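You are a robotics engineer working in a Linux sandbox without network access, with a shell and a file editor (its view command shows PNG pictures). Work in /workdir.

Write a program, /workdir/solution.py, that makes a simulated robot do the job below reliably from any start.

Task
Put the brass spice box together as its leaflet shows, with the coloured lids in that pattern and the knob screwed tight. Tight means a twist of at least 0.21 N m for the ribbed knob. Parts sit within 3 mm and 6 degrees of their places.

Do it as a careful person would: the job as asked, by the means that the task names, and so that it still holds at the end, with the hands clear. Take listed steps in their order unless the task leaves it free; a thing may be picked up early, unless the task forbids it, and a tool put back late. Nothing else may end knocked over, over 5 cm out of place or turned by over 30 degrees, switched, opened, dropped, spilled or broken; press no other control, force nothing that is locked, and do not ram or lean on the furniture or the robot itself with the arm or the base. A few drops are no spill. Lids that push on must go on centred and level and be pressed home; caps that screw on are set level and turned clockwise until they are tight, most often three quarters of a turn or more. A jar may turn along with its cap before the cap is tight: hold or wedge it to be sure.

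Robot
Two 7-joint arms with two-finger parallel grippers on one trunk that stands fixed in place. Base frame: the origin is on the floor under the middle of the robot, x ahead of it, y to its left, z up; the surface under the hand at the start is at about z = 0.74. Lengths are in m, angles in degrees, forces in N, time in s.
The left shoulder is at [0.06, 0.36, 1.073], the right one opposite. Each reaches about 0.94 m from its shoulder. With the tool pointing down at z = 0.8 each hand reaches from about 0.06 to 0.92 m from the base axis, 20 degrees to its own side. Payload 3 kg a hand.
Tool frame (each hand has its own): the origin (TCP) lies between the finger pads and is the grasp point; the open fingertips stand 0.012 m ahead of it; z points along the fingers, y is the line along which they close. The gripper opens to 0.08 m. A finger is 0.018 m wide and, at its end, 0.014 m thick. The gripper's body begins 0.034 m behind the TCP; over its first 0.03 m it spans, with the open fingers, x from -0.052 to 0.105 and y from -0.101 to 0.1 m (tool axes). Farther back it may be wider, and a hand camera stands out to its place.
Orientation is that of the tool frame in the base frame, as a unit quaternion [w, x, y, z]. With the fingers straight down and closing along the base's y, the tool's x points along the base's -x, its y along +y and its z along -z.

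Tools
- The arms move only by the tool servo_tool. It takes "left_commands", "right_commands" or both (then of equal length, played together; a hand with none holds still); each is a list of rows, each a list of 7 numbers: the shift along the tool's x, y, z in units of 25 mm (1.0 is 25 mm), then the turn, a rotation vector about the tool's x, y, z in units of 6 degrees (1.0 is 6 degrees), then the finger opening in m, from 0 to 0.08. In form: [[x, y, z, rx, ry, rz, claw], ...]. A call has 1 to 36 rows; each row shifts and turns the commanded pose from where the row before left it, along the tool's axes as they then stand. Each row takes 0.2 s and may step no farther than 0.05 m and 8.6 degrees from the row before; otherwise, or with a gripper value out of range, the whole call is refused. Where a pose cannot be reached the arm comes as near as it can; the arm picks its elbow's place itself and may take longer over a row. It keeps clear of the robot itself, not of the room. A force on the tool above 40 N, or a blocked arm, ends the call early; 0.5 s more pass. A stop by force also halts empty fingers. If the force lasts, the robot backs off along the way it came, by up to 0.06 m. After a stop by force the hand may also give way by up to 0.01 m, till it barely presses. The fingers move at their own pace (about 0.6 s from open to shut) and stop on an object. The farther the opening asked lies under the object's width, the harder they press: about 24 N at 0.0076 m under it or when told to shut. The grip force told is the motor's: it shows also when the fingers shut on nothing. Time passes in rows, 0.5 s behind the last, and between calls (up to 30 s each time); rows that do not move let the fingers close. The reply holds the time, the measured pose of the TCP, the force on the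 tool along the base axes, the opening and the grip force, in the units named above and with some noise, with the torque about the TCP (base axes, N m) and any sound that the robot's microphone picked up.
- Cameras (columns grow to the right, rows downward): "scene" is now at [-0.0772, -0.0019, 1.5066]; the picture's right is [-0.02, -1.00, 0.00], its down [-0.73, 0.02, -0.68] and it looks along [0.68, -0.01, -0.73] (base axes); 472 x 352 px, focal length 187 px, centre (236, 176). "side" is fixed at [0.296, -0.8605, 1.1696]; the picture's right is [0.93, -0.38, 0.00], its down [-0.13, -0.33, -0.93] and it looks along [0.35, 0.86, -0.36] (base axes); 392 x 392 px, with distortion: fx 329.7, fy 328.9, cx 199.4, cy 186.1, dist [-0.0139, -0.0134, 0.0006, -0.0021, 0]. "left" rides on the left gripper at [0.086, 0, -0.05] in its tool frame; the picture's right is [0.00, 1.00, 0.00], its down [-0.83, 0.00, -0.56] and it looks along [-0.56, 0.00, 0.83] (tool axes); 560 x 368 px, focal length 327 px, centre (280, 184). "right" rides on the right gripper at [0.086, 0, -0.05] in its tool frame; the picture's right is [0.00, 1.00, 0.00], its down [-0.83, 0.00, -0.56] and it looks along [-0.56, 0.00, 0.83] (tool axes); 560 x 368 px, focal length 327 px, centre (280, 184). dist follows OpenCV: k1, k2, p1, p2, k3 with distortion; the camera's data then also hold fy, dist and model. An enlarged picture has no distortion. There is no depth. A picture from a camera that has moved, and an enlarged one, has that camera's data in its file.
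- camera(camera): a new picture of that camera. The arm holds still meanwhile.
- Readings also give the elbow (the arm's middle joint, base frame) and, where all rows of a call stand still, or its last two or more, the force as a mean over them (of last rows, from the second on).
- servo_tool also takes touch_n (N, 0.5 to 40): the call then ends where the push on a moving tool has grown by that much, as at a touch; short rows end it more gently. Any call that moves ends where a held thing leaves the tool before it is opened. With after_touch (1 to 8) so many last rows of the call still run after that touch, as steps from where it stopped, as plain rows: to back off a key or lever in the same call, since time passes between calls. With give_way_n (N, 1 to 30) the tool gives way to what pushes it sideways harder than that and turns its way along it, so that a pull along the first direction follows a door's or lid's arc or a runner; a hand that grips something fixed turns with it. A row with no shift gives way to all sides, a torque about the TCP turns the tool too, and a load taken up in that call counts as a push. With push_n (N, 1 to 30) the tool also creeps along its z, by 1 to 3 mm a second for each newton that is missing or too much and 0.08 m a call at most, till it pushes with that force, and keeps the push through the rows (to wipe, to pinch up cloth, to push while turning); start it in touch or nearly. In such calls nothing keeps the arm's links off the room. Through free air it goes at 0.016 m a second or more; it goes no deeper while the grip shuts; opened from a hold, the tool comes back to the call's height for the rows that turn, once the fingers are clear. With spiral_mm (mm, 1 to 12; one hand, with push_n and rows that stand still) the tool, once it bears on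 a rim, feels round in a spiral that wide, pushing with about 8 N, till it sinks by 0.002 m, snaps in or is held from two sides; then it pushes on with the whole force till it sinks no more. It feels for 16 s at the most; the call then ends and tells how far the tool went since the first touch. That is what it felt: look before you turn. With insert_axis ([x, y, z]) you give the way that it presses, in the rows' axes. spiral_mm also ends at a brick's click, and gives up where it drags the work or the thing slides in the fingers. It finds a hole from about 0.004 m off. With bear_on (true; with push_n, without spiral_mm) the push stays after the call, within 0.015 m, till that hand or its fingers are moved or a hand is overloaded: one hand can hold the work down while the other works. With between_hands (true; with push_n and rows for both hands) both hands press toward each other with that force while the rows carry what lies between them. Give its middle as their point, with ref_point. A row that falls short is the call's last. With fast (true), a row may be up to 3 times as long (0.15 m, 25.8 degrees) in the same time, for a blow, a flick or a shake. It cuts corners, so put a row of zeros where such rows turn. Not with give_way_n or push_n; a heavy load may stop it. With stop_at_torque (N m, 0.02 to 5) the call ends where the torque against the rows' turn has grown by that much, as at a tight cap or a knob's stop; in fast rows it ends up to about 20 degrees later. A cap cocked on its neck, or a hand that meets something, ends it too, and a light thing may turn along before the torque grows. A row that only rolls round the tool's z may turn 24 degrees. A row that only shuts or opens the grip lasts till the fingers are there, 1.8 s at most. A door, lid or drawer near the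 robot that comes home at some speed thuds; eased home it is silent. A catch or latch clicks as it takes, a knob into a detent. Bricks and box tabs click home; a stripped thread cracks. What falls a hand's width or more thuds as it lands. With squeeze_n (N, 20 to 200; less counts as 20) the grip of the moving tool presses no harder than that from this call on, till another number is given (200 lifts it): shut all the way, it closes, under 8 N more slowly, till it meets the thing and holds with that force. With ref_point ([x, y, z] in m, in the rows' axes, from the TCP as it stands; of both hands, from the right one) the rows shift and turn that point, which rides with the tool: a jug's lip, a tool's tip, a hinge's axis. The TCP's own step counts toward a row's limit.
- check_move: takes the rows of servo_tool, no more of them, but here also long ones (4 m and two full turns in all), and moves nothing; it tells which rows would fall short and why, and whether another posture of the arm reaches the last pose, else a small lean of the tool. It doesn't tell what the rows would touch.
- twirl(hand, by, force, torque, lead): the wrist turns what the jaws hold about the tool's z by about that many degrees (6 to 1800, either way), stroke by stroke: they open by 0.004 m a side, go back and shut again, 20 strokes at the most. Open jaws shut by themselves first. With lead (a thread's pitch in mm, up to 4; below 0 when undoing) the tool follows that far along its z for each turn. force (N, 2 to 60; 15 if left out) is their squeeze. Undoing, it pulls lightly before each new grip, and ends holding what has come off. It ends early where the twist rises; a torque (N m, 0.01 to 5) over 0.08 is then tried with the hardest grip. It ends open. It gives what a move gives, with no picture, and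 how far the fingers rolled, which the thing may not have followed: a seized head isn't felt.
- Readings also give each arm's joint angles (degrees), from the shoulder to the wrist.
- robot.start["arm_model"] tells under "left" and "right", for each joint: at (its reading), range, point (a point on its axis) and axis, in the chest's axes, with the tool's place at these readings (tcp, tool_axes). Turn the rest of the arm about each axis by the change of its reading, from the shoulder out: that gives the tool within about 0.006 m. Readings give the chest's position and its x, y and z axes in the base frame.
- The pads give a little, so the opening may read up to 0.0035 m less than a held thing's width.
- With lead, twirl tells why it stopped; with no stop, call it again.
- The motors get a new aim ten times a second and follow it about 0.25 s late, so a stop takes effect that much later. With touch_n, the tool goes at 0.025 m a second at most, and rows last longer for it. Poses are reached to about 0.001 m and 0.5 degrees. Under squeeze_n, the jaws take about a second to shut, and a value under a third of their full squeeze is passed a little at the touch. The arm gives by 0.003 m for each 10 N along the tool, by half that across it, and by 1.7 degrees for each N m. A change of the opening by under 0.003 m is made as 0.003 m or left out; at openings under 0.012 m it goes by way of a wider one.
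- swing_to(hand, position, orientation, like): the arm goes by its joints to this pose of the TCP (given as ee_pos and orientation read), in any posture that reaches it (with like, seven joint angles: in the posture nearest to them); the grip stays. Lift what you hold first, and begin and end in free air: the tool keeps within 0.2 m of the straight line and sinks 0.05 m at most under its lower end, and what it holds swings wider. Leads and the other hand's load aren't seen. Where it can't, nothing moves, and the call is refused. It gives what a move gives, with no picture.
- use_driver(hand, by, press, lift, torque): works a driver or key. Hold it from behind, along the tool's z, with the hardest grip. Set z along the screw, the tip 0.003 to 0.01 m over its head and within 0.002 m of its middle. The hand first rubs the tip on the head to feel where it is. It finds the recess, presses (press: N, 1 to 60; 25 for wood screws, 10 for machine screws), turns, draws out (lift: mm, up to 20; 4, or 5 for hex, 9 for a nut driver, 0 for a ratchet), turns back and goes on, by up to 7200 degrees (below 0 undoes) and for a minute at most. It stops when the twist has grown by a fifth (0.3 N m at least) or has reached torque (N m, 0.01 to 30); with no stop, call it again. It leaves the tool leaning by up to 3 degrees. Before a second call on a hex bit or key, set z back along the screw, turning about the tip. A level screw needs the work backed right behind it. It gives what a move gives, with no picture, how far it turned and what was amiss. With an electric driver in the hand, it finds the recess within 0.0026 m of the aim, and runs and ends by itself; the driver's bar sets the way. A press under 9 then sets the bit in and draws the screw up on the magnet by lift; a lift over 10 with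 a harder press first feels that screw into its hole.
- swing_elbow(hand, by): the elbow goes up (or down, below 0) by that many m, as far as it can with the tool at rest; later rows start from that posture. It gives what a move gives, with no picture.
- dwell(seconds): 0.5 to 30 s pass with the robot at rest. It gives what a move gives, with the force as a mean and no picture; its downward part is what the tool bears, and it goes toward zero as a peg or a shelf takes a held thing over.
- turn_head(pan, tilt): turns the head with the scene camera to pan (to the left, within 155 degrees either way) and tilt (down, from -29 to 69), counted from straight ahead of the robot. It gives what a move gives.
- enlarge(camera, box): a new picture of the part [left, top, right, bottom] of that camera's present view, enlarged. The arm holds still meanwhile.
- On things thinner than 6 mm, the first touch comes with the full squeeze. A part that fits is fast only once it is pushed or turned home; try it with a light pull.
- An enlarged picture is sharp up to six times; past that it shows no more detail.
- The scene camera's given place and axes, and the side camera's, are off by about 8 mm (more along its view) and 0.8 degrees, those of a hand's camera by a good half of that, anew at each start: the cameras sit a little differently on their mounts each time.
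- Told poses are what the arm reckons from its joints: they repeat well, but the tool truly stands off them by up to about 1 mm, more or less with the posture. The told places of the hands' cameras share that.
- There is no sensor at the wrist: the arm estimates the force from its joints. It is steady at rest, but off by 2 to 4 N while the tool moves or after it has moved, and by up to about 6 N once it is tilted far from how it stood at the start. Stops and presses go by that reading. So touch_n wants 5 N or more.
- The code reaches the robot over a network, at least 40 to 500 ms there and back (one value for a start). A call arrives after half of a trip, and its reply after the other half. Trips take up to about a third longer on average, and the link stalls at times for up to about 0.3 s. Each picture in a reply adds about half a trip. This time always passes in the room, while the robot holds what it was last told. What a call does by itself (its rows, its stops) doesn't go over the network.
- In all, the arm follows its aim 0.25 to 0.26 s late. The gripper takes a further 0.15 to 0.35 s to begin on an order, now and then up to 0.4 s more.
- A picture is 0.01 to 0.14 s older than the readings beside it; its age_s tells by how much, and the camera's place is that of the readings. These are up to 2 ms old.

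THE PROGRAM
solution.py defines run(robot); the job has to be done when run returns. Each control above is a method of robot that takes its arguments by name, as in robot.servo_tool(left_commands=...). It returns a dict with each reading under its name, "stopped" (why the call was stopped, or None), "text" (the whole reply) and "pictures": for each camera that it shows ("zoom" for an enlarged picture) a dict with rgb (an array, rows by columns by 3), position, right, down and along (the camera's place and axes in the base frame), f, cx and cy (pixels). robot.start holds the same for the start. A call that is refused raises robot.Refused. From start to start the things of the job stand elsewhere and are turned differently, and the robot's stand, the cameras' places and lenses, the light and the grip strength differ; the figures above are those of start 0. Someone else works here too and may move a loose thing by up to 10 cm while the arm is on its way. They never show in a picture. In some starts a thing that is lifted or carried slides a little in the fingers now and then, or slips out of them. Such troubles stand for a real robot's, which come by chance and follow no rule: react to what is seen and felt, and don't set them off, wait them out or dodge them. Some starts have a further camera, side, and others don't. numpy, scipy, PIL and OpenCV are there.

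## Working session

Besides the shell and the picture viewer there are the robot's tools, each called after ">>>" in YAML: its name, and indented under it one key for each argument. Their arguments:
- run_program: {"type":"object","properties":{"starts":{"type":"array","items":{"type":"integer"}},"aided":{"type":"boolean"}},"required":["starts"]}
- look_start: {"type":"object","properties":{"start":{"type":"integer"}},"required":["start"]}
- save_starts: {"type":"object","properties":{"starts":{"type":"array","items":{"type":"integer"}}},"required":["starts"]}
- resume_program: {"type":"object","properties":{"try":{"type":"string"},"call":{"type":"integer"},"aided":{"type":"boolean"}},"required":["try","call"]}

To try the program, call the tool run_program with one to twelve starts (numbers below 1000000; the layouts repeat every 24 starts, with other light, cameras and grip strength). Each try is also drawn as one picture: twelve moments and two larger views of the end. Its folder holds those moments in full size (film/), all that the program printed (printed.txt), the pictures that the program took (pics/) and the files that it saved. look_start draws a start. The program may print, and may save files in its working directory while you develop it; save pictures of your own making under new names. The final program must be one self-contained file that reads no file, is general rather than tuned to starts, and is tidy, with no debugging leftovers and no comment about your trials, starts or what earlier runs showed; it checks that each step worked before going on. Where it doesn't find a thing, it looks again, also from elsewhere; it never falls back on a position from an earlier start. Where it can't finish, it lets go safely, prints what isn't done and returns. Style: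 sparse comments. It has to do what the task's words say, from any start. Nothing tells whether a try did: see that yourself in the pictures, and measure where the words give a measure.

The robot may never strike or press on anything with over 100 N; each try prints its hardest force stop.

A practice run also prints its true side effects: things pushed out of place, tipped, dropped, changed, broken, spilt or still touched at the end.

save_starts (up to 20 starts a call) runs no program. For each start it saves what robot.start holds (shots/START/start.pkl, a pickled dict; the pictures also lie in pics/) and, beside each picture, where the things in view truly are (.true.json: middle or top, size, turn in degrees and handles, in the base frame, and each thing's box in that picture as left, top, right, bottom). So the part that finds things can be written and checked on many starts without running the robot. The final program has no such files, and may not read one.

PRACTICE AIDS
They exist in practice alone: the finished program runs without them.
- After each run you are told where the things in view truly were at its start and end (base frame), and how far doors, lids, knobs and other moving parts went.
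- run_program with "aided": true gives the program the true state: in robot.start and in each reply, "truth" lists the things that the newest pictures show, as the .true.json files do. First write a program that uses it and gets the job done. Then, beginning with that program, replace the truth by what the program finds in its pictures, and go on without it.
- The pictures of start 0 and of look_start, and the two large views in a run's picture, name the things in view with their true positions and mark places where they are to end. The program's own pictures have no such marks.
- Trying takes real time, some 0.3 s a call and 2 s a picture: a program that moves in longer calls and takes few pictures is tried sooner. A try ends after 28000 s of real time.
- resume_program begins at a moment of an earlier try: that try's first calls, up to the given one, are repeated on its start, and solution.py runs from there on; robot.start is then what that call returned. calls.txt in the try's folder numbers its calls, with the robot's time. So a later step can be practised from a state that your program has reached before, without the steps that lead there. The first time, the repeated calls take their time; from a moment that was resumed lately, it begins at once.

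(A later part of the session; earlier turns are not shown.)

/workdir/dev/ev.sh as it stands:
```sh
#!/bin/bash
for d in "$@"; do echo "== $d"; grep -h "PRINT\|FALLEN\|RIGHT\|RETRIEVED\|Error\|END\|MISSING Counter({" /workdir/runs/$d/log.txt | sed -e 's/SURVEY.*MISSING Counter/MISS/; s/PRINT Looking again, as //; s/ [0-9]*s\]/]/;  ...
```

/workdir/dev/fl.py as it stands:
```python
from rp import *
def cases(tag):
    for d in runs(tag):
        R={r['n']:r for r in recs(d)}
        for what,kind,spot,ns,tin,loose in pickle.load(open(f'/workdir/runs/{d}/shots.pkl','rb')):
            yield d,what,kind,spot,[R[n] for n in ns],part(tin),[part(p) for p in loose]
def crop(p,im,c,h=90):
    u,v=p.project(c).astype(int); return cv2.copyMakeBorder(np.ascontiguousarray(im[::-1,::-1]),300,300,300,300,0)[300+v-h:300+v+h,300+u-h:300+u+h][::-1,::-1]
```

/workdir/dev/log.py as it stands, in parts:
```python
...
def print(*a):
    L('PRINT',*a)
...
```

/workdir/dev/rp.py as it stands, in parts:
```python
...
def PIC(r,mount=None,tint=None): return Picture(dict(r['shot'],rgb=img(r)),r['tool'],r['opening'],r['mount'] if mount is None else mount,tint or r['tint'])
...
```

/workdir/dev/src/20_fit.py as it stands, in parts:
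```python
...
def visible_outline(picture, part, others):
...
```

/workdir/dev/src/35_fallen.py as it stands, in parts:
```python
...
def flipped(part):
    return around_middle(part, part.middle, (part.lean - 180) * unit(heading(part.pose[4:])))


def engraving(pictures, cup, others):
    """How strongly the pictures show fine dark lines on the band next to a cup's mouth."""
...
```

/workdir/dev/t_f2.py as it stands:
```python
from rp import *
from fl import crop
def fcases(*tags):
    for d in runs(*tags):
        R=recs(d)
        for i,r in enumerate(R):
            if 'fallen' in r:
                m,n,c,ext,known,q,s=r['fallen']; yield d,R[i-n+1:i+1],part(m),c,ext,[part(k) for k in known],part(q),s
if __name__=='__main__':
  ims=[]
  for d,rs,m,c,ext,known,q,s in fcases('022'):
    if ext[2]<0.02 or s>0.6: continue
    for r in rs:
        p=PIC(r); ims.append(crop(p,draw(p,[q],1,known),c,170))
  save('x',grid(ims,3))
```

```bash
cd /workdir/dev; N=70 W=128 ./ev.sh 024_start1 024_start2 024_start3 024_start12 | grep -v "Not done\|MISS\|RETR.*True" | sed 's/ cpu [0-9]*//; s/ n3 at \[[^]]*\]//'
```

```text
== 024_start1
[89] TOSSED cup table.
[142] the cup is not where it was seen.
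   x1
[207] F cup -> 0.4247 -0.1993 0.7609 lean 90 score 0.63 T[spice cup 90 [ 1. -0. -0.]]
[210] RIGHT right w0.042 (0.4416 -0.2014 0.7610 171.8 -27.7 4.0) resid 12
[228] the right hand finds no clear way.
   x40
[399] END todo ['cup', 'cup', 'cup', 'cup', 'cup', 'white lid', 'red lid', 'green lid', 'blue lid', 'red lid', 'green lid', 'blu
== 024_start2
[92] TOSSED cup table.
[175] the cup is not where it was seen.
   x1
[241] F cup -> 0.5102 -0.1053 0.7392 lean 0 score 0.72 T[spice cup 180 [ 0. -0. -1.]]
[244] RIGHT right w0.042 (0.5101 -0.1053 0.7571 93.5 -0.0 0.0) resid 0
[286] the cup is not where it was seen.
   x1
[351] F cup -> 0.4609 -0.1594 0.7740 lean 180 score 0.68 T[ 0 [0. 0. 0.]]
[354] RIGHT right w0.042 (0.4609 -0.1594 0.7570 42.6 20.6 18.9) resid 102
[429] the cup is not where it was seen.
   x1
[494] F cup -> 0.5567 -0.1297 0.7615 lean 90 score 0.72 T[spice cup 90 [0. 1. 1.]]
[505] RIGHT right w0.042 (0.5442 -0.1411 0.7615 40.9 21.2 18.3) resid 12
[629] TOSSED lid table.
   x1
[769] TOSSED lid tin.
[803] F green lid -> 0.5655 0.1544 0.7657 lean 97 score 0.64 T[green cup lid 95 [-0. -1. -1.]]
[803] RETRIEVED green lid False
[894] the blue lid slipped out of the fingers.
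[927] F green lid -> 0.5648 0.1520 0.7632 lean 87 score 0.61 T[green cup lid 87 [-1. -0. -1.]]
[927] RETRIEVED green lid False
[927] no green lid is to be seen.
[958] F green lid -> 0.5652 0.1519 0.7646 lean 89 score 0.73 T[green cup lid 87 [-0. -0. -0.]]
[958] RETRIEVED green lid False
[958] no green lid is to be seen.
[989] F green lid -> 0.5647 0.1521 0.7629 lean 86 score 0.58 T[green cup lid 87 [-1.  0. -1.]]
[989] RETRIEVED green lid False
[989] no green lid is to be seen.
[1020] F green lid -> 0.5652 0.1520 0.7645 lean 88 score 0.66 T[green cup lid 87 [-0. -0. -0.]]
[1020] RETRIEVED green lid False
[1020] no green lid is to be seen.
[1052] F green lid -> 0.5654 0.1519 0.7640 lean 89 score 0.69 T[green cup lid 87 [-0. -0. -1.]]
[1052] RETRIEVED green lid False
[1052] no green lid is to be seen.
[1083] F green lid -> 0.5651 0.1515 0.7653 lean 89 score 0.70 T[green cup lid 87 [-1. -1.  0.]]
[1083] RETRIEVED green lid False
[1083] no green lid is to be seen.
[1114] F green lid -> 0.5651 0.1520 0.7646 lean 88 score 0.67 T[green cup lid 87 [-0. -0. -0.]]
[1114] RETRIEVED green lid False
[1114] no green lid is to be seen.
[1145] F green lid -> 0.5649 0.1519 0.7645 lean 88 score 0.62 T[green cup lid 87 [-1. -0. -0.]]
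[1145] RETRIEVED green lid False
[1145] no green lid is to be seen.
[1177] F green lid -> 0.5652 0.1518 0.7649 lean 89 score 0.70 T[green cup lid 87 [-0. -0.  0.]]
[1177] RETRIEVED green lid False
[1177] no green lid is to be seen.
[1208] F green lid -> 0.5652 0.1517 0.7648 lean 90 score 0.64 T[green cup lid 87 [-0. -0. -0.]]
[1208] RETRIEVED green lid False
[1208] no green lid is to be seen.
[1239] F green lid -> 0.5650 0.1520 0.7647 lean 88 score 0.67 T[green cup lid 87 [-1. -0.  0.]]
[1239] RETRIEVED green lid False
[1239] no green lid is to be seen.
== 024_start3
[99] TOSSED cup table.
[203] the cup is not where it was seen.
   x2
[325] F cup -> 0.8024 0.0911 0.7385 lean 0 score 0.81 T[spice cup 180 [-1.  0. -2.]]
[328] RIGHT left w0.042 (0.8024 0.0911 0.7570 2.1 28.0 1.0) resid 0
[371] the cup is not where it was seen.
   x1
[436] F cup -> 0.6999 -0.0606 0.7730 lean 180 score 0.69 T[ 0 [0. 0. 0.]]
[439] RIGHT right w0.042 (0.7000 -0.0607 0.7571 71.1 9.1 26.5) resid 102
[482] the cup is not where it was seen.
   x1
[547] F cup -> 0.7011 -0.1666 0.7608 lean 90 score 0.67 T[spice cup 90 [-1. -0. -0.]]
[550] RIGHT right w0.042 (0.6904 -0.1533 0.7611 128.8 31.3 -39.0) resid 12
[555] the fingers met something beside the fallen cup.
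[590] F cup -> 0.7011 -0.1665 0.7610 lean 90 score 0.68 T[spice cup 90 [-0. -0. -0.]]
[593] RIGHT right w0.042 (0.6905 -0.1532 0.7611 -45.2 19.7 -19.9) resid 14
[669] the cup slipped out of the fingers.
[758] TOSSED lid table.
   x1
[891] TOSSED lid tin.
[924] F blue lid -> 0.5302 0.0896 0.7767 lean 26 score 0.90 T[blue cup lid 26 [-1. -1. -0.]]
[927] RIGHT left w0.0125 (0.5242 0.0862 0.7992 -151.9 -0.0 -0.0) resid 1
[1080] TOSSED lid tin.
[1113] F blue lid -> 0.6581 0.2019 0.7585 lean 144 score 0.62 T[blue cup lid 144 [ 0. -1. -1.]]
[1116] RIGHT left w0.042 (0.6596 0.1979 0.7541 -64.8 0.0 -0.0) resid 116
[1162] F blue lid -> 0.6769 0.1095 0.7584 lean 144 score 0.64 T[blue cup lid 144 [-0. -1. -1.]]
[1165] RIGHT left w0.042 (0.6803 0.1121 0.7568 -144.1 -22.7 -16.4) resid 66
[1260] the left hand finds no clear way.
[1266] something is in the way of the cover.
[1341] TOSSED washer table.
[1413] TOSSED knob table.
[1440] the knob is not where it was seen.
   x2
[1531] F knob -> 0.7033 0.1999 0.7468 lean 67 score 0.79 T[spice cup 0 [ 78. 113.  -9.]]
[1534] RIGHT left w0.031 (0.6952 0.1838 0.7560 -124.0 8.9 13.3) resid 24
[1711] PRINT The spice box is put together and its knob is tight.
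[1711] END todo [] tight True
== 024_start12
[94] TOSSED cup table.
[172] the cup is not where it was seen.
   x1
[237] F cup -> 0.5003 -0.0790 0.7389 lean 0 score 0.67 T[spice cup 180 [ 0.  0. -1.]]
[240] RIGHT right w0.042 (0.5003 -0.0789 0.7571 180.5 -0.0 -0.0) resid 0
[283] the cup is not where it was seen.
   x1
[348] F cup -> 0.5401 -0.1398 0.7728 lean 180 score 0.63 T[spice cup 180 [ 0. -1. -1.]]
[351] RIGHT right w0.042 (0.5401 -0.1398 0.7570 88.6 0.7 28.0) resid 102
[397] F orange washer -> 0.8527 0.3136 0.7406 lean 0 score 0.91 T[glazed cover 0 [250.  75. -29.
[397] RETRIEVED orange washer False
[403] the cup is not where it was seen.
   x2
[498] F cup -> 0.3651 -0.0575 0.7608 lean 90 score 0.64 T[spice cup 90 [ 1. -1. -0.]]
[501] RIGHT right w0.042 (0.3805 -0.0647 0.7610 156.8 -25.7 11.1) resid 12
[518] the right hand finds no clear way.
   x33
[661] END todo ['cup', 'cup', 'cup', 'cup', 'white lid', 'red lid', 'green lid', 'blue lid', 'red lid', 'green lid', 'blue lid',
```

```bash
cd /workdir/runs; sed -n '/^\[210 /,/^\[233 /p' 024_start1/log.txt | cut -c1-260; echo; sed -n '/^\[550 /,/^\[555 /p' 024_start3/log.txt | cut -c1-200; echo; sed -n '/^\[1260 /,/^\[1272 /p' 024_start3/log.txt | cut -c1-200; cd ../dev; cat > t_x.py <<'E'
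from t_f2 import *
for d,rs,m,c,ext,known,q,s in fcases('024'):
    if m.kind=='cup' and (q.lean<10 or q.lean>170):
        ps=[PIC(r) for r in rs]; print(d,round(q.lean),'%.3f %.3f'%(engraving(ps,q,known),engraving(ps,flipped(q),known)),[len(visible_outline(p,replace(x,kind='band'),known)[0]) for x in(q,flipped(q)) for p in ps])
E
python t_x.py
```

```text
[210 328s] RIGHT right w0.042 (0.4416 -0.2014 0.7610 171.8 -27.7 4.0) resid 12
[211 328s]   locate cup (0.4243 -0.1993 0.7610 0.0 -89.2 11.2) moved [-0.4  0.  -0. ] score 0.85 like 0.24 T[err -16.7 1.7 dz 29.0 tilt 90]
[215 335s]     r {'touch_n': 7} (0.4401 -0.2016 0.7608 172.0 -28.1 4.2) F [-1.2, -1.8, 0.2] tz 0.04 op 0.0573 | None
[217 339s] SETDOWN
[221 349s]     r {'touch_n': 7} (0.3807 -0.1601 0.7597 171.9 49.6 -6.8) F [-1.6, 1.3, 2.2] tz 0.04 op 0.0411 | stopped in row 13 (right hand): the force on the tool changed by as much as was asked; the
[223 352s] RETRIEVED cup True
[225 354s]   check: right hand would fall short: row 4, 7, 8, 9 (row 4: the arm would meet the robot's body; short by 0.032 m and 15.0 degrees; another posture of the arm reaches the last pose)
[226 354s]   check: right hand would fall short: row 4, 5, 6, 7, 8, 9, 10 (row 4: the arm would meet the robot's body; short by 0.008 m and 4.0 degrees; another posture of the arm reaches the last pose)
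[227 354s]   check: right hand would fall short: row 4, 5, 6, 7, 8, 9, 10 (row 4: the arm would meet the robot's body; short by 0.026 m and 14.0 degrees; another posture of the arm reaches the last pose)
[228 354s]   check: right hand would fall short: row 3, 4, 5, 6, 7, 8, 9, 10 (row 3: the arm would meet the robot's body; short by 0.014 m and 7.0 degrees; another posture of the arm reaches the last pose)
[228 354s] PRINT Looking again, as the right hand finds no clear way.
[230 357s]   check: right hand would fall short: row 3, 4, 5, 6, 7, 8, 9 (row 3: the arm would meet the robot's body; short by 0.038 m and 19.0 degrees; another posture of the arm reaches the last pose)
[231 357s]   check: right hand would fall short: row 3, 4, 5, 6, 7, 8, 9, 10 (row 3: the arm would meet the robot's body; short by 0.021 m and 12.0 degrees; another posture of the arm reaches the last pose)
[232 357s]   check: right hand would fall short: row 3, 4, 5, 6, 7, 8, 9, 10 (row 3: joint 4 at its end (1 is at the shoulder); short by 0.037 m and 20.0 degrees; another posture of the arm reaches the last pose)
[233 357s]   check: right hand would fall short: row 2, 3, 4, 5, 6, 7, 8, 9, 10 (row 2: joint 4 at its end (1 is at the shoulder); short by 0.013 m and 7.0 degrees; another posture of the arm reaches the last pose)

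[550 739s] RIGHT right w0.042 (0.6904 -0.1533 0.7611 128.8 31.3 -39.0) resid 12
[551 739s]   locate cup (0.7011 -0.1664 0.7608 0.0 56.5 -70.4) moved [ 0.1  0.2 -0.4] score 0.61 like 0.25 T[err 10.1 -13.4 dz 29.8 tilt 90]
[554 744s]     r {'touch_n': 7} (0.6907 -0.1491 0.7648 128.6 31.4 -38.7) F [-0.9, -0.6, 0.7] tz 0.13 op 0.0568 | stopped in row 10 (right hand): the arm was blocked (forearm on something outside); the
[555 745s]     r {'touch_n': 10} (0.6916 -0.1485 0.7646 128.9 31.6 -38.6) F [-0.7, -1.0, 1.4] tz 0.08 op 0.0568 | None

[1260 1710s] PRINT Looking again, as the left hand finds no clear way.
[1261 1722s] SETDOWN
[1264 1724s]   held cover d [ 0.  -0.2  0.1] [ 0. -0.] score 0.78 T[err 0.0 -0.1 dz 0.0 tilt 0]
[1265 1727s]     l {'touch_n': 7} (0.5804 0.3599 0.8118 -36.8 -0.0 0.4) F [1.2, -2.0, -0.8] tz -0.11 op 0.0215 | stopped in row 10 (left hand): the force on the tool changed by as much as was asked; t
[1266 1728s]     l {'touch_n': 10} (0.5804 0.3591 0.8105 -36.8 -0.0 0.4) F [-1.3, -3.3, 0.7] tz 0.03 op 0.0215 | stopped in row 3 (left hand): the force on the tool changed by as much as was asked; th
[1266 1728s] PRINT Looking again, as something is in the way of the cover.
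[1267 1729s] SETDOWN
[1270 1731s]   held cover d [ 3.4 -0.9 -3.8] [ 0.1 -0.3] score 0.73 T[err -2.3 -0.5 dz 28.0 tilt 11]
[1271 1735s]     l {'touch_n': 7} (0.5427 0.3593 0.7927 -36.8 -0.2 0.2) F [0.4, -1.3, -0.6] tz 0.0 op 0.0215 | stopped in row 15 (left hand): the force on the tool changed by as much as was asked; the
[1272 1736s]     l {'touch_n': 10} (0.5427 0.3593 0.7926 -36.8 -0.2 0.2) F [0.5, -1.7, -0.8] tz 0.01 op 0.0215 | stopped in row 3 (left hand): the force on the tool changed by as much as was asked; th
024_start2 0 0.014 0.037 [63, 40, 73, 25, 0, 43]
024_start2 180 0.063 0.016 [5, 0, 66, 53, 35, 85]
024_start3 0 0.010 0.058 [75, 61, 63, 50, 18, 21]
024_start3 180 0.033 0.014 [0, 22, 38, 32, 62, 70]
024_start12 0 0.018 0.031 [69, 70, 93, 39, 40, 73]
024_start12 180 0.026 0.015 [52, 5, 77, 76, 52, 97]
```

```bash
cd /workdir; ls; ls dev dev/src; wc -l dev/src/*.py; cat dev/mk.sh; cat dev/ed.py
```

```text
dev
pics
runs
shots
solution.py
start0
view
dev:
arm0.py
base.py
cal.pkl
cal0r.npy
cal16.pkl
e1.py
e10.py
e11.py
e2.py
e3.py
e4.py
e5.py
e5h.py
e6.py
e6h.py
e7.py
e8.py
e9.py
ed.py
ev.sh
fit1.py
fitlib.py
fl.py
log.py
mk.sh
mont.py
p1.py
p2.py
prof.py
rep.py
rp.py
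sc1.py
src
st.py
t16.py
t_16.py
t_a.py
t_b.py
t_c2.py
t_cal.py
t_col2.py
t_colour.py
t_d2.py
t_d3.py
t_dims.py
t_f.py
t_f1.py
t_f2.py
t_f3.py
t_far.py
t_far2.py
t_far3.py
t_h.py
t_lens.py
t_p.py
t_p0.py
t_p1.py
t_p2.py
t_pl2.py
t_plan.py
t_prof.py
t_r1.py
t_r2.py
t_sv.py
t_true.py
t_up.py
t_v.py
t_wk.py
t_x.py
truecal.pkl
tw.py
util.py
v.py
wk16.pkl

dev/src:
00_head.py
10_picture.py
20_fit.py
30_find.py
35_fallen.py
40_calibrate.py
45_clear.py
50_arm.py
60_bench.py
65_plan.py
70_job.py
  223 dev/src/00_head.py
   93 dev/src/10_picture.py
  194 dev/src/20_fit.py
  163 dev/src/30_find.py
  109 dev/src/35_fallen.py
   47 dev/src/40_calibrate.py
   63 dev/src/45_clear.py
  199 dev/src/50_arm.py
  155 dev/src/60_bench.py
  171 dev/src/65_plan.py
  379 dev/src/70_job.py
 1796 total
#!/bin/bash
# usage: mk.sh extra-files...   (builds solution.py)
cd /workdir/dev; cat src/*.py "$@" > ../solution.py; python -c "import ast;ast.parse(open('../solution.py').read())"
def sub(f,a,b):
    s=open(f).read(); assert s.count(a)==1,(f,a,s.count(a)); open(f,'w').write(s.replace(a,b))
def between(f,a,b,new):
    s=open(f).read(); i=s.index(a); j=s.index(b,i); open(f,'w').write(s[:i]+new+s[j:])
H,PI,FI,FD,CA,CL,A,B,P,J=['/workdir/dev/src/'+n+'.py' for n in '00_head 10_picture 20_fit 30_find 40_calibrate 45_clear 50_arm 60_bench 65_plan 70_job'.split()]
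```

```bash
cd /workdir/dev/src; cat 00_head.py 10_picture.py 20_fit.py
```

```text
"""Assembles the brass spice box after its leaflet."""
import itertools
from collections import Counter
from contextlib import suppress
from dataclasses import dataclass, replace
from functools import cached_property

import cv2
import numpy as np
from scipy.ndimage import minimum_filter1d
from scipy.optimize import least_squares
from scipy.spatial.transform import Rotation

TABLE = 0.74
WORKSPACE = ((0.22, -0.58), (1.02, 0.58))
FINGERTIP = 0.012
DOWN = np.diag([-1.0, 1.0, -1.0])

SEAT_PITCH = 0.056
SEAT_TOP = 0.011
TIN_FLOOR = 0.004
TIN_SHOULDER = 0.022
LID_PLUG = 0.0055
GLASS_TOP = 0.0386
BOSS_TOP = 0.051
STUD_TOP = 0.068


@dataclass(frozen=True)
class Shape:
    """A turned part. Its profile is (radius, height), edges (radius, height, arc), walls (radius, foot, top)."""
    profile: tuple
    edges: tuple = ()
    walls: tuple = ()
    grip_width: float = 0.0
    grip_height: float = 0.0

    @cached_property
    def radius(self):
        return max(radius for radius, _ in self.profile)

    @property
    def height(self):
        return self.profile[-1][1]

    @property
    def waist(self):
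        return np.mean([height for radius, height in self.profile if radius == self.radius])

    def depth(self, height, lean):
        """How far the part hangs below a point of its axis when it leans."""
        cos, sin = unit(abs(lean))
        return max(radius * sin + (height - z) * cos for radius, z in self.profile)


STUD = ((0.011, GLASS_TOP), (0.011, BOSS_TOP), (0.0046, BOSS_TOP), (0.0046, STUD_TOP))
SHAPES = {
    "tin": Shape(((0.097, 0.0), (0.097, 0.031)),
                 ((0.089, 0.031, "all"), (0.091, 0.031, "all"), (0.0925, 0.0285, "all"), (0.0965, 0.0235, "all"),
                  (0.0965, 0.001, "near"), (0.089, TIN_FLOOR, "far"))),
    "seat": Shape(((0.0245, 0.0), (0.0245, SEAT_TOP)),
                  ((0.023, SEAT_TOP, "near"), (0.0216, 0.0096, "far"), (0.0245, SEAT_TOP, "all"),
                   (0.0216, TIN_FLOOR, "far"), (0.0245, TIN_FLOOR, "near"))),
    "cup": Shape(((0.021, 0.0), (0.021, 0.034)),
                 ((0.021, 0.034, "all"), (0.0186, 0.034, "all"), (0.021, 0.0008, "near")),
                 ((0.021, 0.002, 0.032),), 0.042, 0.021),
    "lid": Shape(((0.018, 0.0), (0.018, 0.0055), (0.021, 0.0055), (0.021, 0.0088), (0.0063, 0.0098), (0.0063, 0.020)),
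                 ((0.0209, 0.0088, "far"), (0.0207, 0.0058, "near"), (0.0059, 0.0197, "far"), (0.0059, 0.010, "near"),
                  (0.0176, 0.0002, "under")), ((0.0063, 0.012, 0.018),), 0.0125, 0.012),
    "cover": Shape(((0.0975, 0.0), (0.0975, GLASS_TOP), *STUD),
                   ((0.0852, GLASS_TOP, "all"), (0.094, GLASS_TOP, "all"), (0.0968, 0.0015, "near"),
                    (0.0966, 0.032, "near"), (0.011, BOSS_TOP, "all"), (0.011, GLASS_TOP, "near")),
                   ((0.011, 0.041, 0.050),), 0.022, 0.0405),
    "stud": Shape(STUD, ((0.011, BOSS_TOP, "all"), (0.011, GLASS_TOP, "near"), (0.003, STUD_TOP, "far")),
                  ((0.011, 0.041, 0.050), (0.0038, 0.053, 0.066))),
    "washer": Shape(((0.0166, 0.0), (0.0166, 0.007)),
                    ((0.0166, 0.0063, "all"), (0.0166, 0.0, "near"), (0.0045, 0.007, "all"), (0.0045, 0.0, "under")),
                    (), 0.033, 0.002),
    "knob": Shape(((0.009, 0.0), (0.009, 0.010), (0.012, 0.010), (0.0155, 0.016), (0.0155, 0.023), (0.012, 0.028)),
                  ((0.012, 0.028, "all"), (0.009, 0.0, "near"), (0.012, 0.010, "under")),
                  ((0.0153, 0.016, 0.023), (0.0089, 0.001, 0.008)), 0.031, 0.011),
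    "post": Shape(((0.009, 0.0), (0.009, 0.008))),
}
SHAPES["rim"] = SHAPES["tin"]
SHAPES["band"] = Shape(SHAPES["cup"].profile, tuple((0.021, z / 1000, "front") for z in range(19, 30)))
LID_COLOURS = ("white", "red", "green", "blue")


def unit(angle):
    a = np.radians(angle)
    return np.stack([np.cos(a), np.sin(a)], -1)


def heading(vector):
    return np.degrees(np.arctan2(vector[1], vector[0]))


def wrap(angle, period=360):
    return (angle + period / 2) % period - period / 2


def gap(a, b):
    return float(np.hypot(a[0] - b[0], a[1] - b[1]))


def ramp(value, low, high):
    return np.clip((value - low) / (high - low), 0, 1)


def pose(position, yaw=0.0, lean=(0.0, 0.0)):
    """Position, yaw, and the lean of the downward axis toward x and y (degrees)."""
    return np.array([*position, yaw, *lean], float)


def turn_of(p):
    lean = Rotation.from_rotvec([p[5], -p[4], 0], degrees=True)
    return (lean * Rotation.from_euler("z", p[3], degrees=True)).as_matrix()


def tool_axes(p):
    return turn_of(p) @ DOWN


def pose_from(position, turn, near_yaw):
    down = -turn[:, 2]
    sideways = np.hypot(down[0], down[1])
    lean = down[:2] / max(sideways, 1e-9) * np.degrees(np.arctan2(sideways, -down[2]))
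    yaw = heading((turn_of(pose(position, 0, lean)).T @ turn)[:, 0])
    return pose(position, near_yaw + wrap(yaw - near_yaw), lean)


def placed(points, p):
    return p[:3] + points @ turn_of(p).T


def shifted(p, shift):
    return p + np.r_[shift, np.zeros(6 - len(shift))]


def raised(p, height):
    return shifted(p, (0, 0, height))


def backed(p, distance):
    return shifted(p, -distance * tool_axes(p)[:, 2])


def turned(p, angle):
    return shifted(p, (0, 0, 0, angle))


def ring(radius, height, count=24):
    return np.c_[radius * unit(np.arange(count) * 360 / count), np.full(count, height)]


def box_corners(xs, ys, zs):
    return np.stack(np.meshgrid(xs, ys, zs, indexing="ij"), -1).reshape(-1, 3).astype(float)


@dataclass(eq=False)
class Part:
    """A part of the kit; its pose is that of the middle of its foot."""
    kind: str
    colour: str
    pose: np.ndarray
    score: float = 0.0
    contents: tuple = ()
    odd_width: float = 0.0

    @property
    def shape(self):
        return SHAPES[self.kind]

    @property
    def grip_width(self):
        return self.odd_width or self.shape.grip_width

    @property
    def xy(self):
        return self.pose[:2]

    @property
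    def lean(self):
        return np.hypot(*self.pose[4:])

    def on_axis(self, height):
        return placed(np.array([0, 0, height]), self.pose)

    @property
    def middle(self):
        return self.on_axis(self.shape.height / 2)

    @property
    def lowest(self):
        return self.pose[2] - self.shape.depth(0, self.lean)

    def leaning(self, yaw):
        """The lean in the upright plane with this heading."""
        down = tool_axes(self.pose)[:, 2]
        return heading((-down[2], down[:2] @ unit(yaw)))

    def __str__(self):
        return self.kind if self.colour == "brass" else f"{self.colour} {self.kind}"

    def moved(self, new_pose):
        return replace(self, pose=np.array(new_pose, float))

    def at(self, xy):
        return self.moved([*xy, *self.pose[2:]])

    def holding(self, inner):
        """A part given in this one's frame, as it stands in the base frame."""
        return inner.moved(pose(placed(inner.pose[:3], self.pose), self.pose[3]))

    def outermost(self):
        """The ring that stands out when looking at the tin: its own rim or its cover."""
        covers = [self.holding(inner) for inner in self.contents if inner.kind == "cover"]
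        return covers[0] if covers else Part("rim", "brass", self.pose)


SEATS = np.vstack([[0, 0], SEAT_PITCH * unit(np.arange(6) * 60)])


class Picture:
    """A hand camera's picture, with the camera's mounting error taken out."""

    def __init__(self, shot, tool, opening, mount, tint):
        self.rgb = cv2.GaussianBlur(shot["rgb"].astype(np.float32), (0, 0), 0.6)
        self.f, self.centre = shot["f"], np.array([shot["cx"], shot["cy"]])
        self.told_eye = np.array(shot["position"])
        self.told_axes = np.column_stack([shot["right"], shot["down"], shot["along"]])
        self.tool, self.opening = tool, opening
        self.set_mount(mount)
        self.tint = tint or self.colour_cast()
        self.colours = self.classify(self.tint)

    def set_mount(self, mount):
        self.eye, self.axes = self.mounted(mount)
        self.clear = self.mask_fingers(margin=0.002 if mount.any() else 0.007)

    def mounted(self, mount):
        return (self.told_eye + self.told_axes @ mount[:3],
                self.told_axes @ Rotation.from_rotvec(mount[3:]).as_matrix())

    def project(self, points, mount=None):
        eye, axes = (self.eye, self.axes) if mount is None else self.mounted(mount)
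        local = (points - eye) @ axes
        return self.centre + self.f * local[..., :2] / np.maximum(local[..., 2:], 1e-3)

    def rays(self, pixels):
        flat = (np.asarray(pixels, float) - self.centre) / self.f
        return np.concatenate([flat, np.ones_like(flat[..., :1])], -1) @ self.axes.T

    def on_level(self, pixels, z):
        rays = self.rays(pixels)
        return self.eye + rays * (z - self.eye[2]) / np.minimum(rays[..., 2:], -1e-3)

    def sample(self, image, pixels):
        count = pixels.size // 2
        block = np.zeros((count // 512 + 1, 512, 2), np.float32)
        block.reshape(-1, 2)[:count] = pixels.reshape(-1, 2) - 0.5
        values = cv2.remap(image, block, None, cv2.INTER_LINEAR, borderMode=cv2.BORDER_CONSTANT)
        return values.reshape(-1, *image.shape[2:])[:count].reshape(pixels.shape[:-1] + image.shape[2:])

    def shows(self, points):
        return self.sample(self.clear, self.project(points)) > 0.99

    def mask_fingers(self, margin):
        clear = np.ones(self.rgb.shape[:2], np.float32)
        inner = self.opening / 2 - margin
        blocks = ((0.009, 0.014, (-0.007, FINGERTIP + margin)), (0.011, 0.027, (-0.034, -0.022)))
        for side in (-1, 1):
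            tip, root = (box_corners((-x - margin, x + margin), (side * inner, side * (inner + y + 2 * margin)), zs)
                         for x, y, zs in blocks)
            for corners in (tip, np.vstack([tip[::2], root])):
                pixels = self.project(self.tool[:3] + corners @ tool_axes(self.tool).T)
                cv2.fillConvexPoly(clear, cv2.convexHull(np.round(pixels).astype(np.int32)), 0)
        clear[:3] = clear[-3:] = clear[:, :3] = clear[:, -3:] = 0
        return clear

    def blank(self, corners):
        """Takes what lies behind a convex body out of the picture."""
        if ((corners - self.eye) @ self.axes[:, 2]).min() > 0.01:
            cv2.fillConvexPoly(self.clear, cv2.convexHull(np.round(self.project(corners)).astype(np.int32)), 0)

    def chroma(self):
        logs = np.log(self.rgb + 4)
        return logs[..., 0] - logs[..., 1], logs[..., 2] - logs[..., 1]

    def colour_cast(self):
        """From the table and mats that fill a wide view."""
        red, blue = self.chroma()
        green = np.median(red + blue) / 2
        warm = np.clip(np.median(red - blue) / 2 - 0.2, -0.05, 0.05)
        return green + warm, green - warm

    def classify(self, tint):
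        red, blue = (c - t for c, t in zip(self.chroma(), tint))
        light = self.rgb.mean(2)
        usual = np.median(light)
        pale = ramp(np.hypot(red - 0.08, blue + 0.10), 0.27, 0.17)
        orange = ramp(red + 0.25 * blue, 0.26, 0.36) * ramp(-blue - 0.45 * red, 0.15, 0.35)
        brass = ramp(-blue - 0.7 * red, 0.16, 0.30) * ramp(red, -0.15, -0.03) * ramp(-blue, 0.25, 0.40) * (1 - orange)
        colours = {
            "brass": np.maximum(brass, 0.8 * ramp(self.rgb[..., :2].min(2), 215, 240)),
            "orange": orange,
            "red": ramp(red + 0.6 * blue, 0.33, 0.50) * ramp(blue + 0.5 * red, 0.0, 0.1),
            "green": ramp(-red, 0.05, 0.25) * ramp(-blue, 0.05, 0.2),
            "blue": ramp(blue, 0.08, 0.25) * ramp(blue - red, 0.35, 0.55),
            "white": pale * ramp(light / usual, 1.15, 1.4),
            "navy": ramp(blue, -0.09, -0.01),
        }
        colours["any"] = np.max([colours[name] for name in ("brass", "orange", "red", "green", "blue")], 0)
        return {name: value.astype(np.float32) for name, value in colours.items()}


def outline(shape, eye):
    """Points and tangents of a shape's edges as seen from eye, all in the shape's own frame."""
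    points, tangents = [], []
    for radius, height, arc in shape.edges:
        circle = ring(radius, height, int(np.clip(radius * 2400, 24, 120)))
        normals = circle * [1, 1, 0] / radius
        sight = eye - circle
        facing = (normals * sight).sum(1) / np.linalg.norm(sight, axis=1)
        everywhere = np.ones(len(circle), bool)
        from_above = {"all": everywhere, "near": facing > 0.03, "far": facing < -0.03, "under": ~everywhere}
        from_below = {"all": everywhere, "near": everywhere, "far": facing > 0.03, "under": everywhere}
        keep = facing > 0.35 if arc == "front" else (from_above if eye[2] > height else from_below)[arc]
        points.append(circle[keep])
        tangents.append(np.cross([0, 0, 1], normals[keep]))
    reach = np.hypot(eye[0], eye[1])
    for radius, foot, top in shape.walls:
        if reach > 0.3 * abs(eye[2]) + radius:
            heights = np.linspace(foot, top, max(4, int((top - foot) / 0.002)))
            for side in (-1, 1):
                xy = radius * unit(heading(eye) + side * np.degrees(np.arccos(radius / reach)))
                points.append(np.array([[*xy, z] for z in heights]))
                tangents.append(np.tile([0.0, 0.0, 1.0], (len(heights), 1)))
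    return np.vstack(points), np.vstack(tangents)


def sight_at(points, eye, z):
    return points[:, :2] + (eye - points)[:, :2] * ((z - points[:, 2]) / (eye[2] - points[:, 2]))[:, None]


def hidden_by(points, eye, xy, radius, foot, top):
    """Whether an upright cylinder stands between the points and the eye."""
    low = sight_at(points, eye, np.maximum(points[:, 2], foot))
    run = sight_at(points, eye, min(top, eye[2])) - low
    along = np.clip(((xy - low) * run).sum(1) / np.maximum((run ** 2).sum(1), 1e-12), 0, 1)
    return (points[:, 2] < top - 0.001) & (np.linalg.norm(low + along[:, None] * run - xy, axis=1) < radius)


def cylinders_of(part):
    x, y, z = part.pose[:3]
    if part.kind in ("tin", "post"):
        return []
    if part.kind == "lid":
        return [((x, y), 0.022, z, z + 0.010), ((x, y), 0.0075, z, z + 0.021)]
    if part.kind == "cover":
        return [((x, y), 0.012, z + GLASS_TOP, z + BOSS_TOP), ((x, y), 0.005, z + BOSS_TOP, z + STUD_TOP)]
    return [((x, y), part.shape.radius + 0.001, z, z + part.shape.height)]


def hides_itself(part, points, eye):
    """Whether a solid part hides points of its own, all in the part's frame."""
    if part.kind in ("tin", "rim", "cover"):
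        return np.zeros(len(points), bool)
    rays = (eye - points) / np.linalg.norm(eye - points, axis=1, keepdims=True)
    x, y, z = np.moveaxis(points + np.arange(0.003, 0.03, 0.0015)[:, None, None] * rays, -1, 0)
    radii, heights = np.transpose(part.shape.profile)
    return (np.hypot(x, y) < np.interp(z, heights, radii, left=0, right=0) - 0.0002).any(0)


def visible_outline(picture, part, others):
    eye = (picture.eye - part.pose[:3]) @ turn_of(part.pose)
    points, tangents = outline(part.shape, eye)
    if part.kind == "tin":
        for offset in np.c_[SEATS, np.zeros(7)]:
            seat, along = outline(SHAPES["seat"], eye - offset)
            seat += offset
            keep = np.linalg.norm(sight_at(seat, eye, part.shape.height), axis=1) < 0.087
            points, tangents = np.vstack([points, seat[keep]]), np.vstack([tangents, along[keep]])
    world = placed(points, part.pose)
    keep = picture.shows(world) & ~hides_itself(part, points, eye)
    contents = [part.holding(inner) for inner in part.contents]
    for cylinder in [c for other in (*others, *contents) for c in cylinders_of(other)]:
        keep &= ~hidden_by(world, picture.eye, *cylinder)
    points, tangents = points[keep], tangents[keep]
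    for inner, standing in zip(part.contents, contents):
        more, along = visible_outline(picture, standing, [*others, *(c for c in contents if c is not standing)])
        points, tangents = np.vstack([points, more + inner.pose[:3]]), np.vstack([tangents, along])
    return points, tangents


def image_normals(picture, points, tangents, p):
    pixels = picture.project(placed(points, p))
    along = picture.project(placed(points + 1e-4 * tangents, p)) - pixels
    return pixels, along[:, ::-1] * [1, -1] / np.linalg.norm(along, axis=1, keepdims=True)


def edge_strength(picture, pixels, normals):
    step = picture.sample(picture.rgb, pixels + 0.7 * normals) - picture.sample(picture.rgb, pixels - 0.7 * normals)
    return np.linalg.norm(step, axis=-1)


def pixels_per_metre(picture, part):
    return picture.f / max((part.middle - picture.eye) @ picture.axes[:, 2], 0.03)


def slide(picture, part, others, span, shifts=None):
    """Shifts a part over a grid to where its edges lie best on the picture's."""
    points, tangents = visible_outline(picture, part, others)
    if len(points) < 12:
        return part
    if shifts is None:
        step = max(0.8 / pixels_per_metre(picture, part), span / 12)
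        line = np.arange(-round(span / step), round(span / step) + 1) * step
        shifts = box_corners(line, line, [0.0])
    _, normals = image_normals(picture, points, tangents, part.pose)
    strength = edge_strength(picture, picture.project(placed(points, part.pose) + shifts[:, None]), normals)
    best = shifts[np.argmax((strength / (strength + 25)).mean(1))]
    return part.moved(shifted(part.pose, best))


@dataclass
class Match:
    """Model points paired with the picture's edges."""
    picture: Picture
    points: np.ndarray
    pixels: np.ndarray
    normals: np.ndarray
    weights: np.ndarray

    def misses(self, p, mount=None):
        return ((self.picture.project(placed(self.points, p), mount) - self.pixels) * self.normals).sum(1)


def match_edges(picture, part, others, window):
    points, tangents = visible_outline(picture, part, others)
    if len(points) < 12:
        return None
    pixels, normals = image_normals(picture, points, tangents, part.pose)
    offsets = np.arange(-window, window + 0.01, 0.25)
    strength = edge_strength(picture, pixels[:, None] + offsets[:, None] * normals[:, None], normals[:, None])
    peaks = (strength[:, 1:-1] >= strength[:, :-2]) & (strength[:, 1:-1] > strength[:, 2:])
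    merit = peaks * np.sqrt(strength[:, 1:-1]) * np.exp(-(offsets[1:-1] / window) ** 2)
    best = merit.argmax(1) + 1
    peak = strength[np.arange(len(best)), best] * (merit.max(1) > 0)
    return Match(picture, points, pixels + offsets[best, None] * normals, normals, ramp(peak, 3, 20))


XY, XYZ, XYZ_YAW, FREE = (0, 1), (0, 1, 2), (0, 1, 2, 3), (0, 1, 2, 4, 5)
POSE_UNITS = np.array([0.001, 0.001, 0.001, 1.0, 1.0, 1.0])


def refine_jointly(pictures, part, others, free):
    """Fits the part to the pictures' edges; its score becomes the share of its outline that is borne out."""
    def changed(change):
        p = part.pose.copy()
        p[list(free)] += change * POSE_UNITS[list(free)]
        return p

    def misses(change):
        return np.concatenate([match.weights * match.misses(changed(change)) for match in matches] + [0.2 * change])

    scale = pixels_per_metre(pictures[0], part)
    for window in (max(2.5, 0.0012 * scale), max(2.0, 0.0007 * scale), max(1.5, 0.0005 * scale)):
        matches = [match for picture in pictures if (match := match_edges(picture, part, others, window))]
        if not matches:
            return replace(part, score=0.0)
        fit = least_squares(misses, np.zeros(len(free)), loss="cauchy", f_scale=window / 4, max_nfev=12)
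        part = part.moved(changed(fit.x))
    tolerance = max(0.8, 0.0003 * scale)
    borne = np.concatenate([match.weights * (np.abs(match.misses(part.pose)) < tolerance) for match in matches])
    return replace(part, score=float(borne.mean()) * len(matches) / len(pictures))


def refine(picture, part, others=(), free=XY):
    return refine_jointly([picture], part, others, free)


def locate(picture, part, others, span):
    """The height is fitted too, as the arm's reckoning of it is off by a few millimetres at long reach."""
    free = XYZ_YAW if part.kind == "tin" else XYZ
    return refine(picture, refine(picture, slide(picture, part, others, span), others, free), others, free)


def turn_tin(picture, tin):
    """Finds the tin by its rim, and then which way its seats lie."""
    def merit(candidate):
        points, tangents = visible_outline(picture, candidate, ())
        if len(points) < 12:
            return 0
        strength = edge_strength(picture, *image_normals(picture, points, tangents, candidate.pose))
        return np.mean(strength / (strength + 25))

    tin = tin.at(locate(picture, tin.outermost(), (), 0.018).xy)
    turns = np.arange(-180, 180, 2) if tin.contents else np.arange(-30, 30, 1.5)
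    return max((tin.moved(turned(tin.pose, turn)) for turn in turns), key=merit)


def fit_held(picture, part):
    """Fits a part between the fingers, where it may have slid along the pads or swung about the line of closing."""
    line = np.linspace(-0.009, 0.009, 19)
    shifts = box_corners(line, (-0.001, 0.0, 0.001), line) @ tool_axes(picture.tool).T
    trials = [refine(picture, refine(picture, start, (), XYZ), (), FREE) for start in (part, slide(picture, part, (), 0, shifts))]
    return trials[trials[1].score > trials[0].score + 0.05]
```

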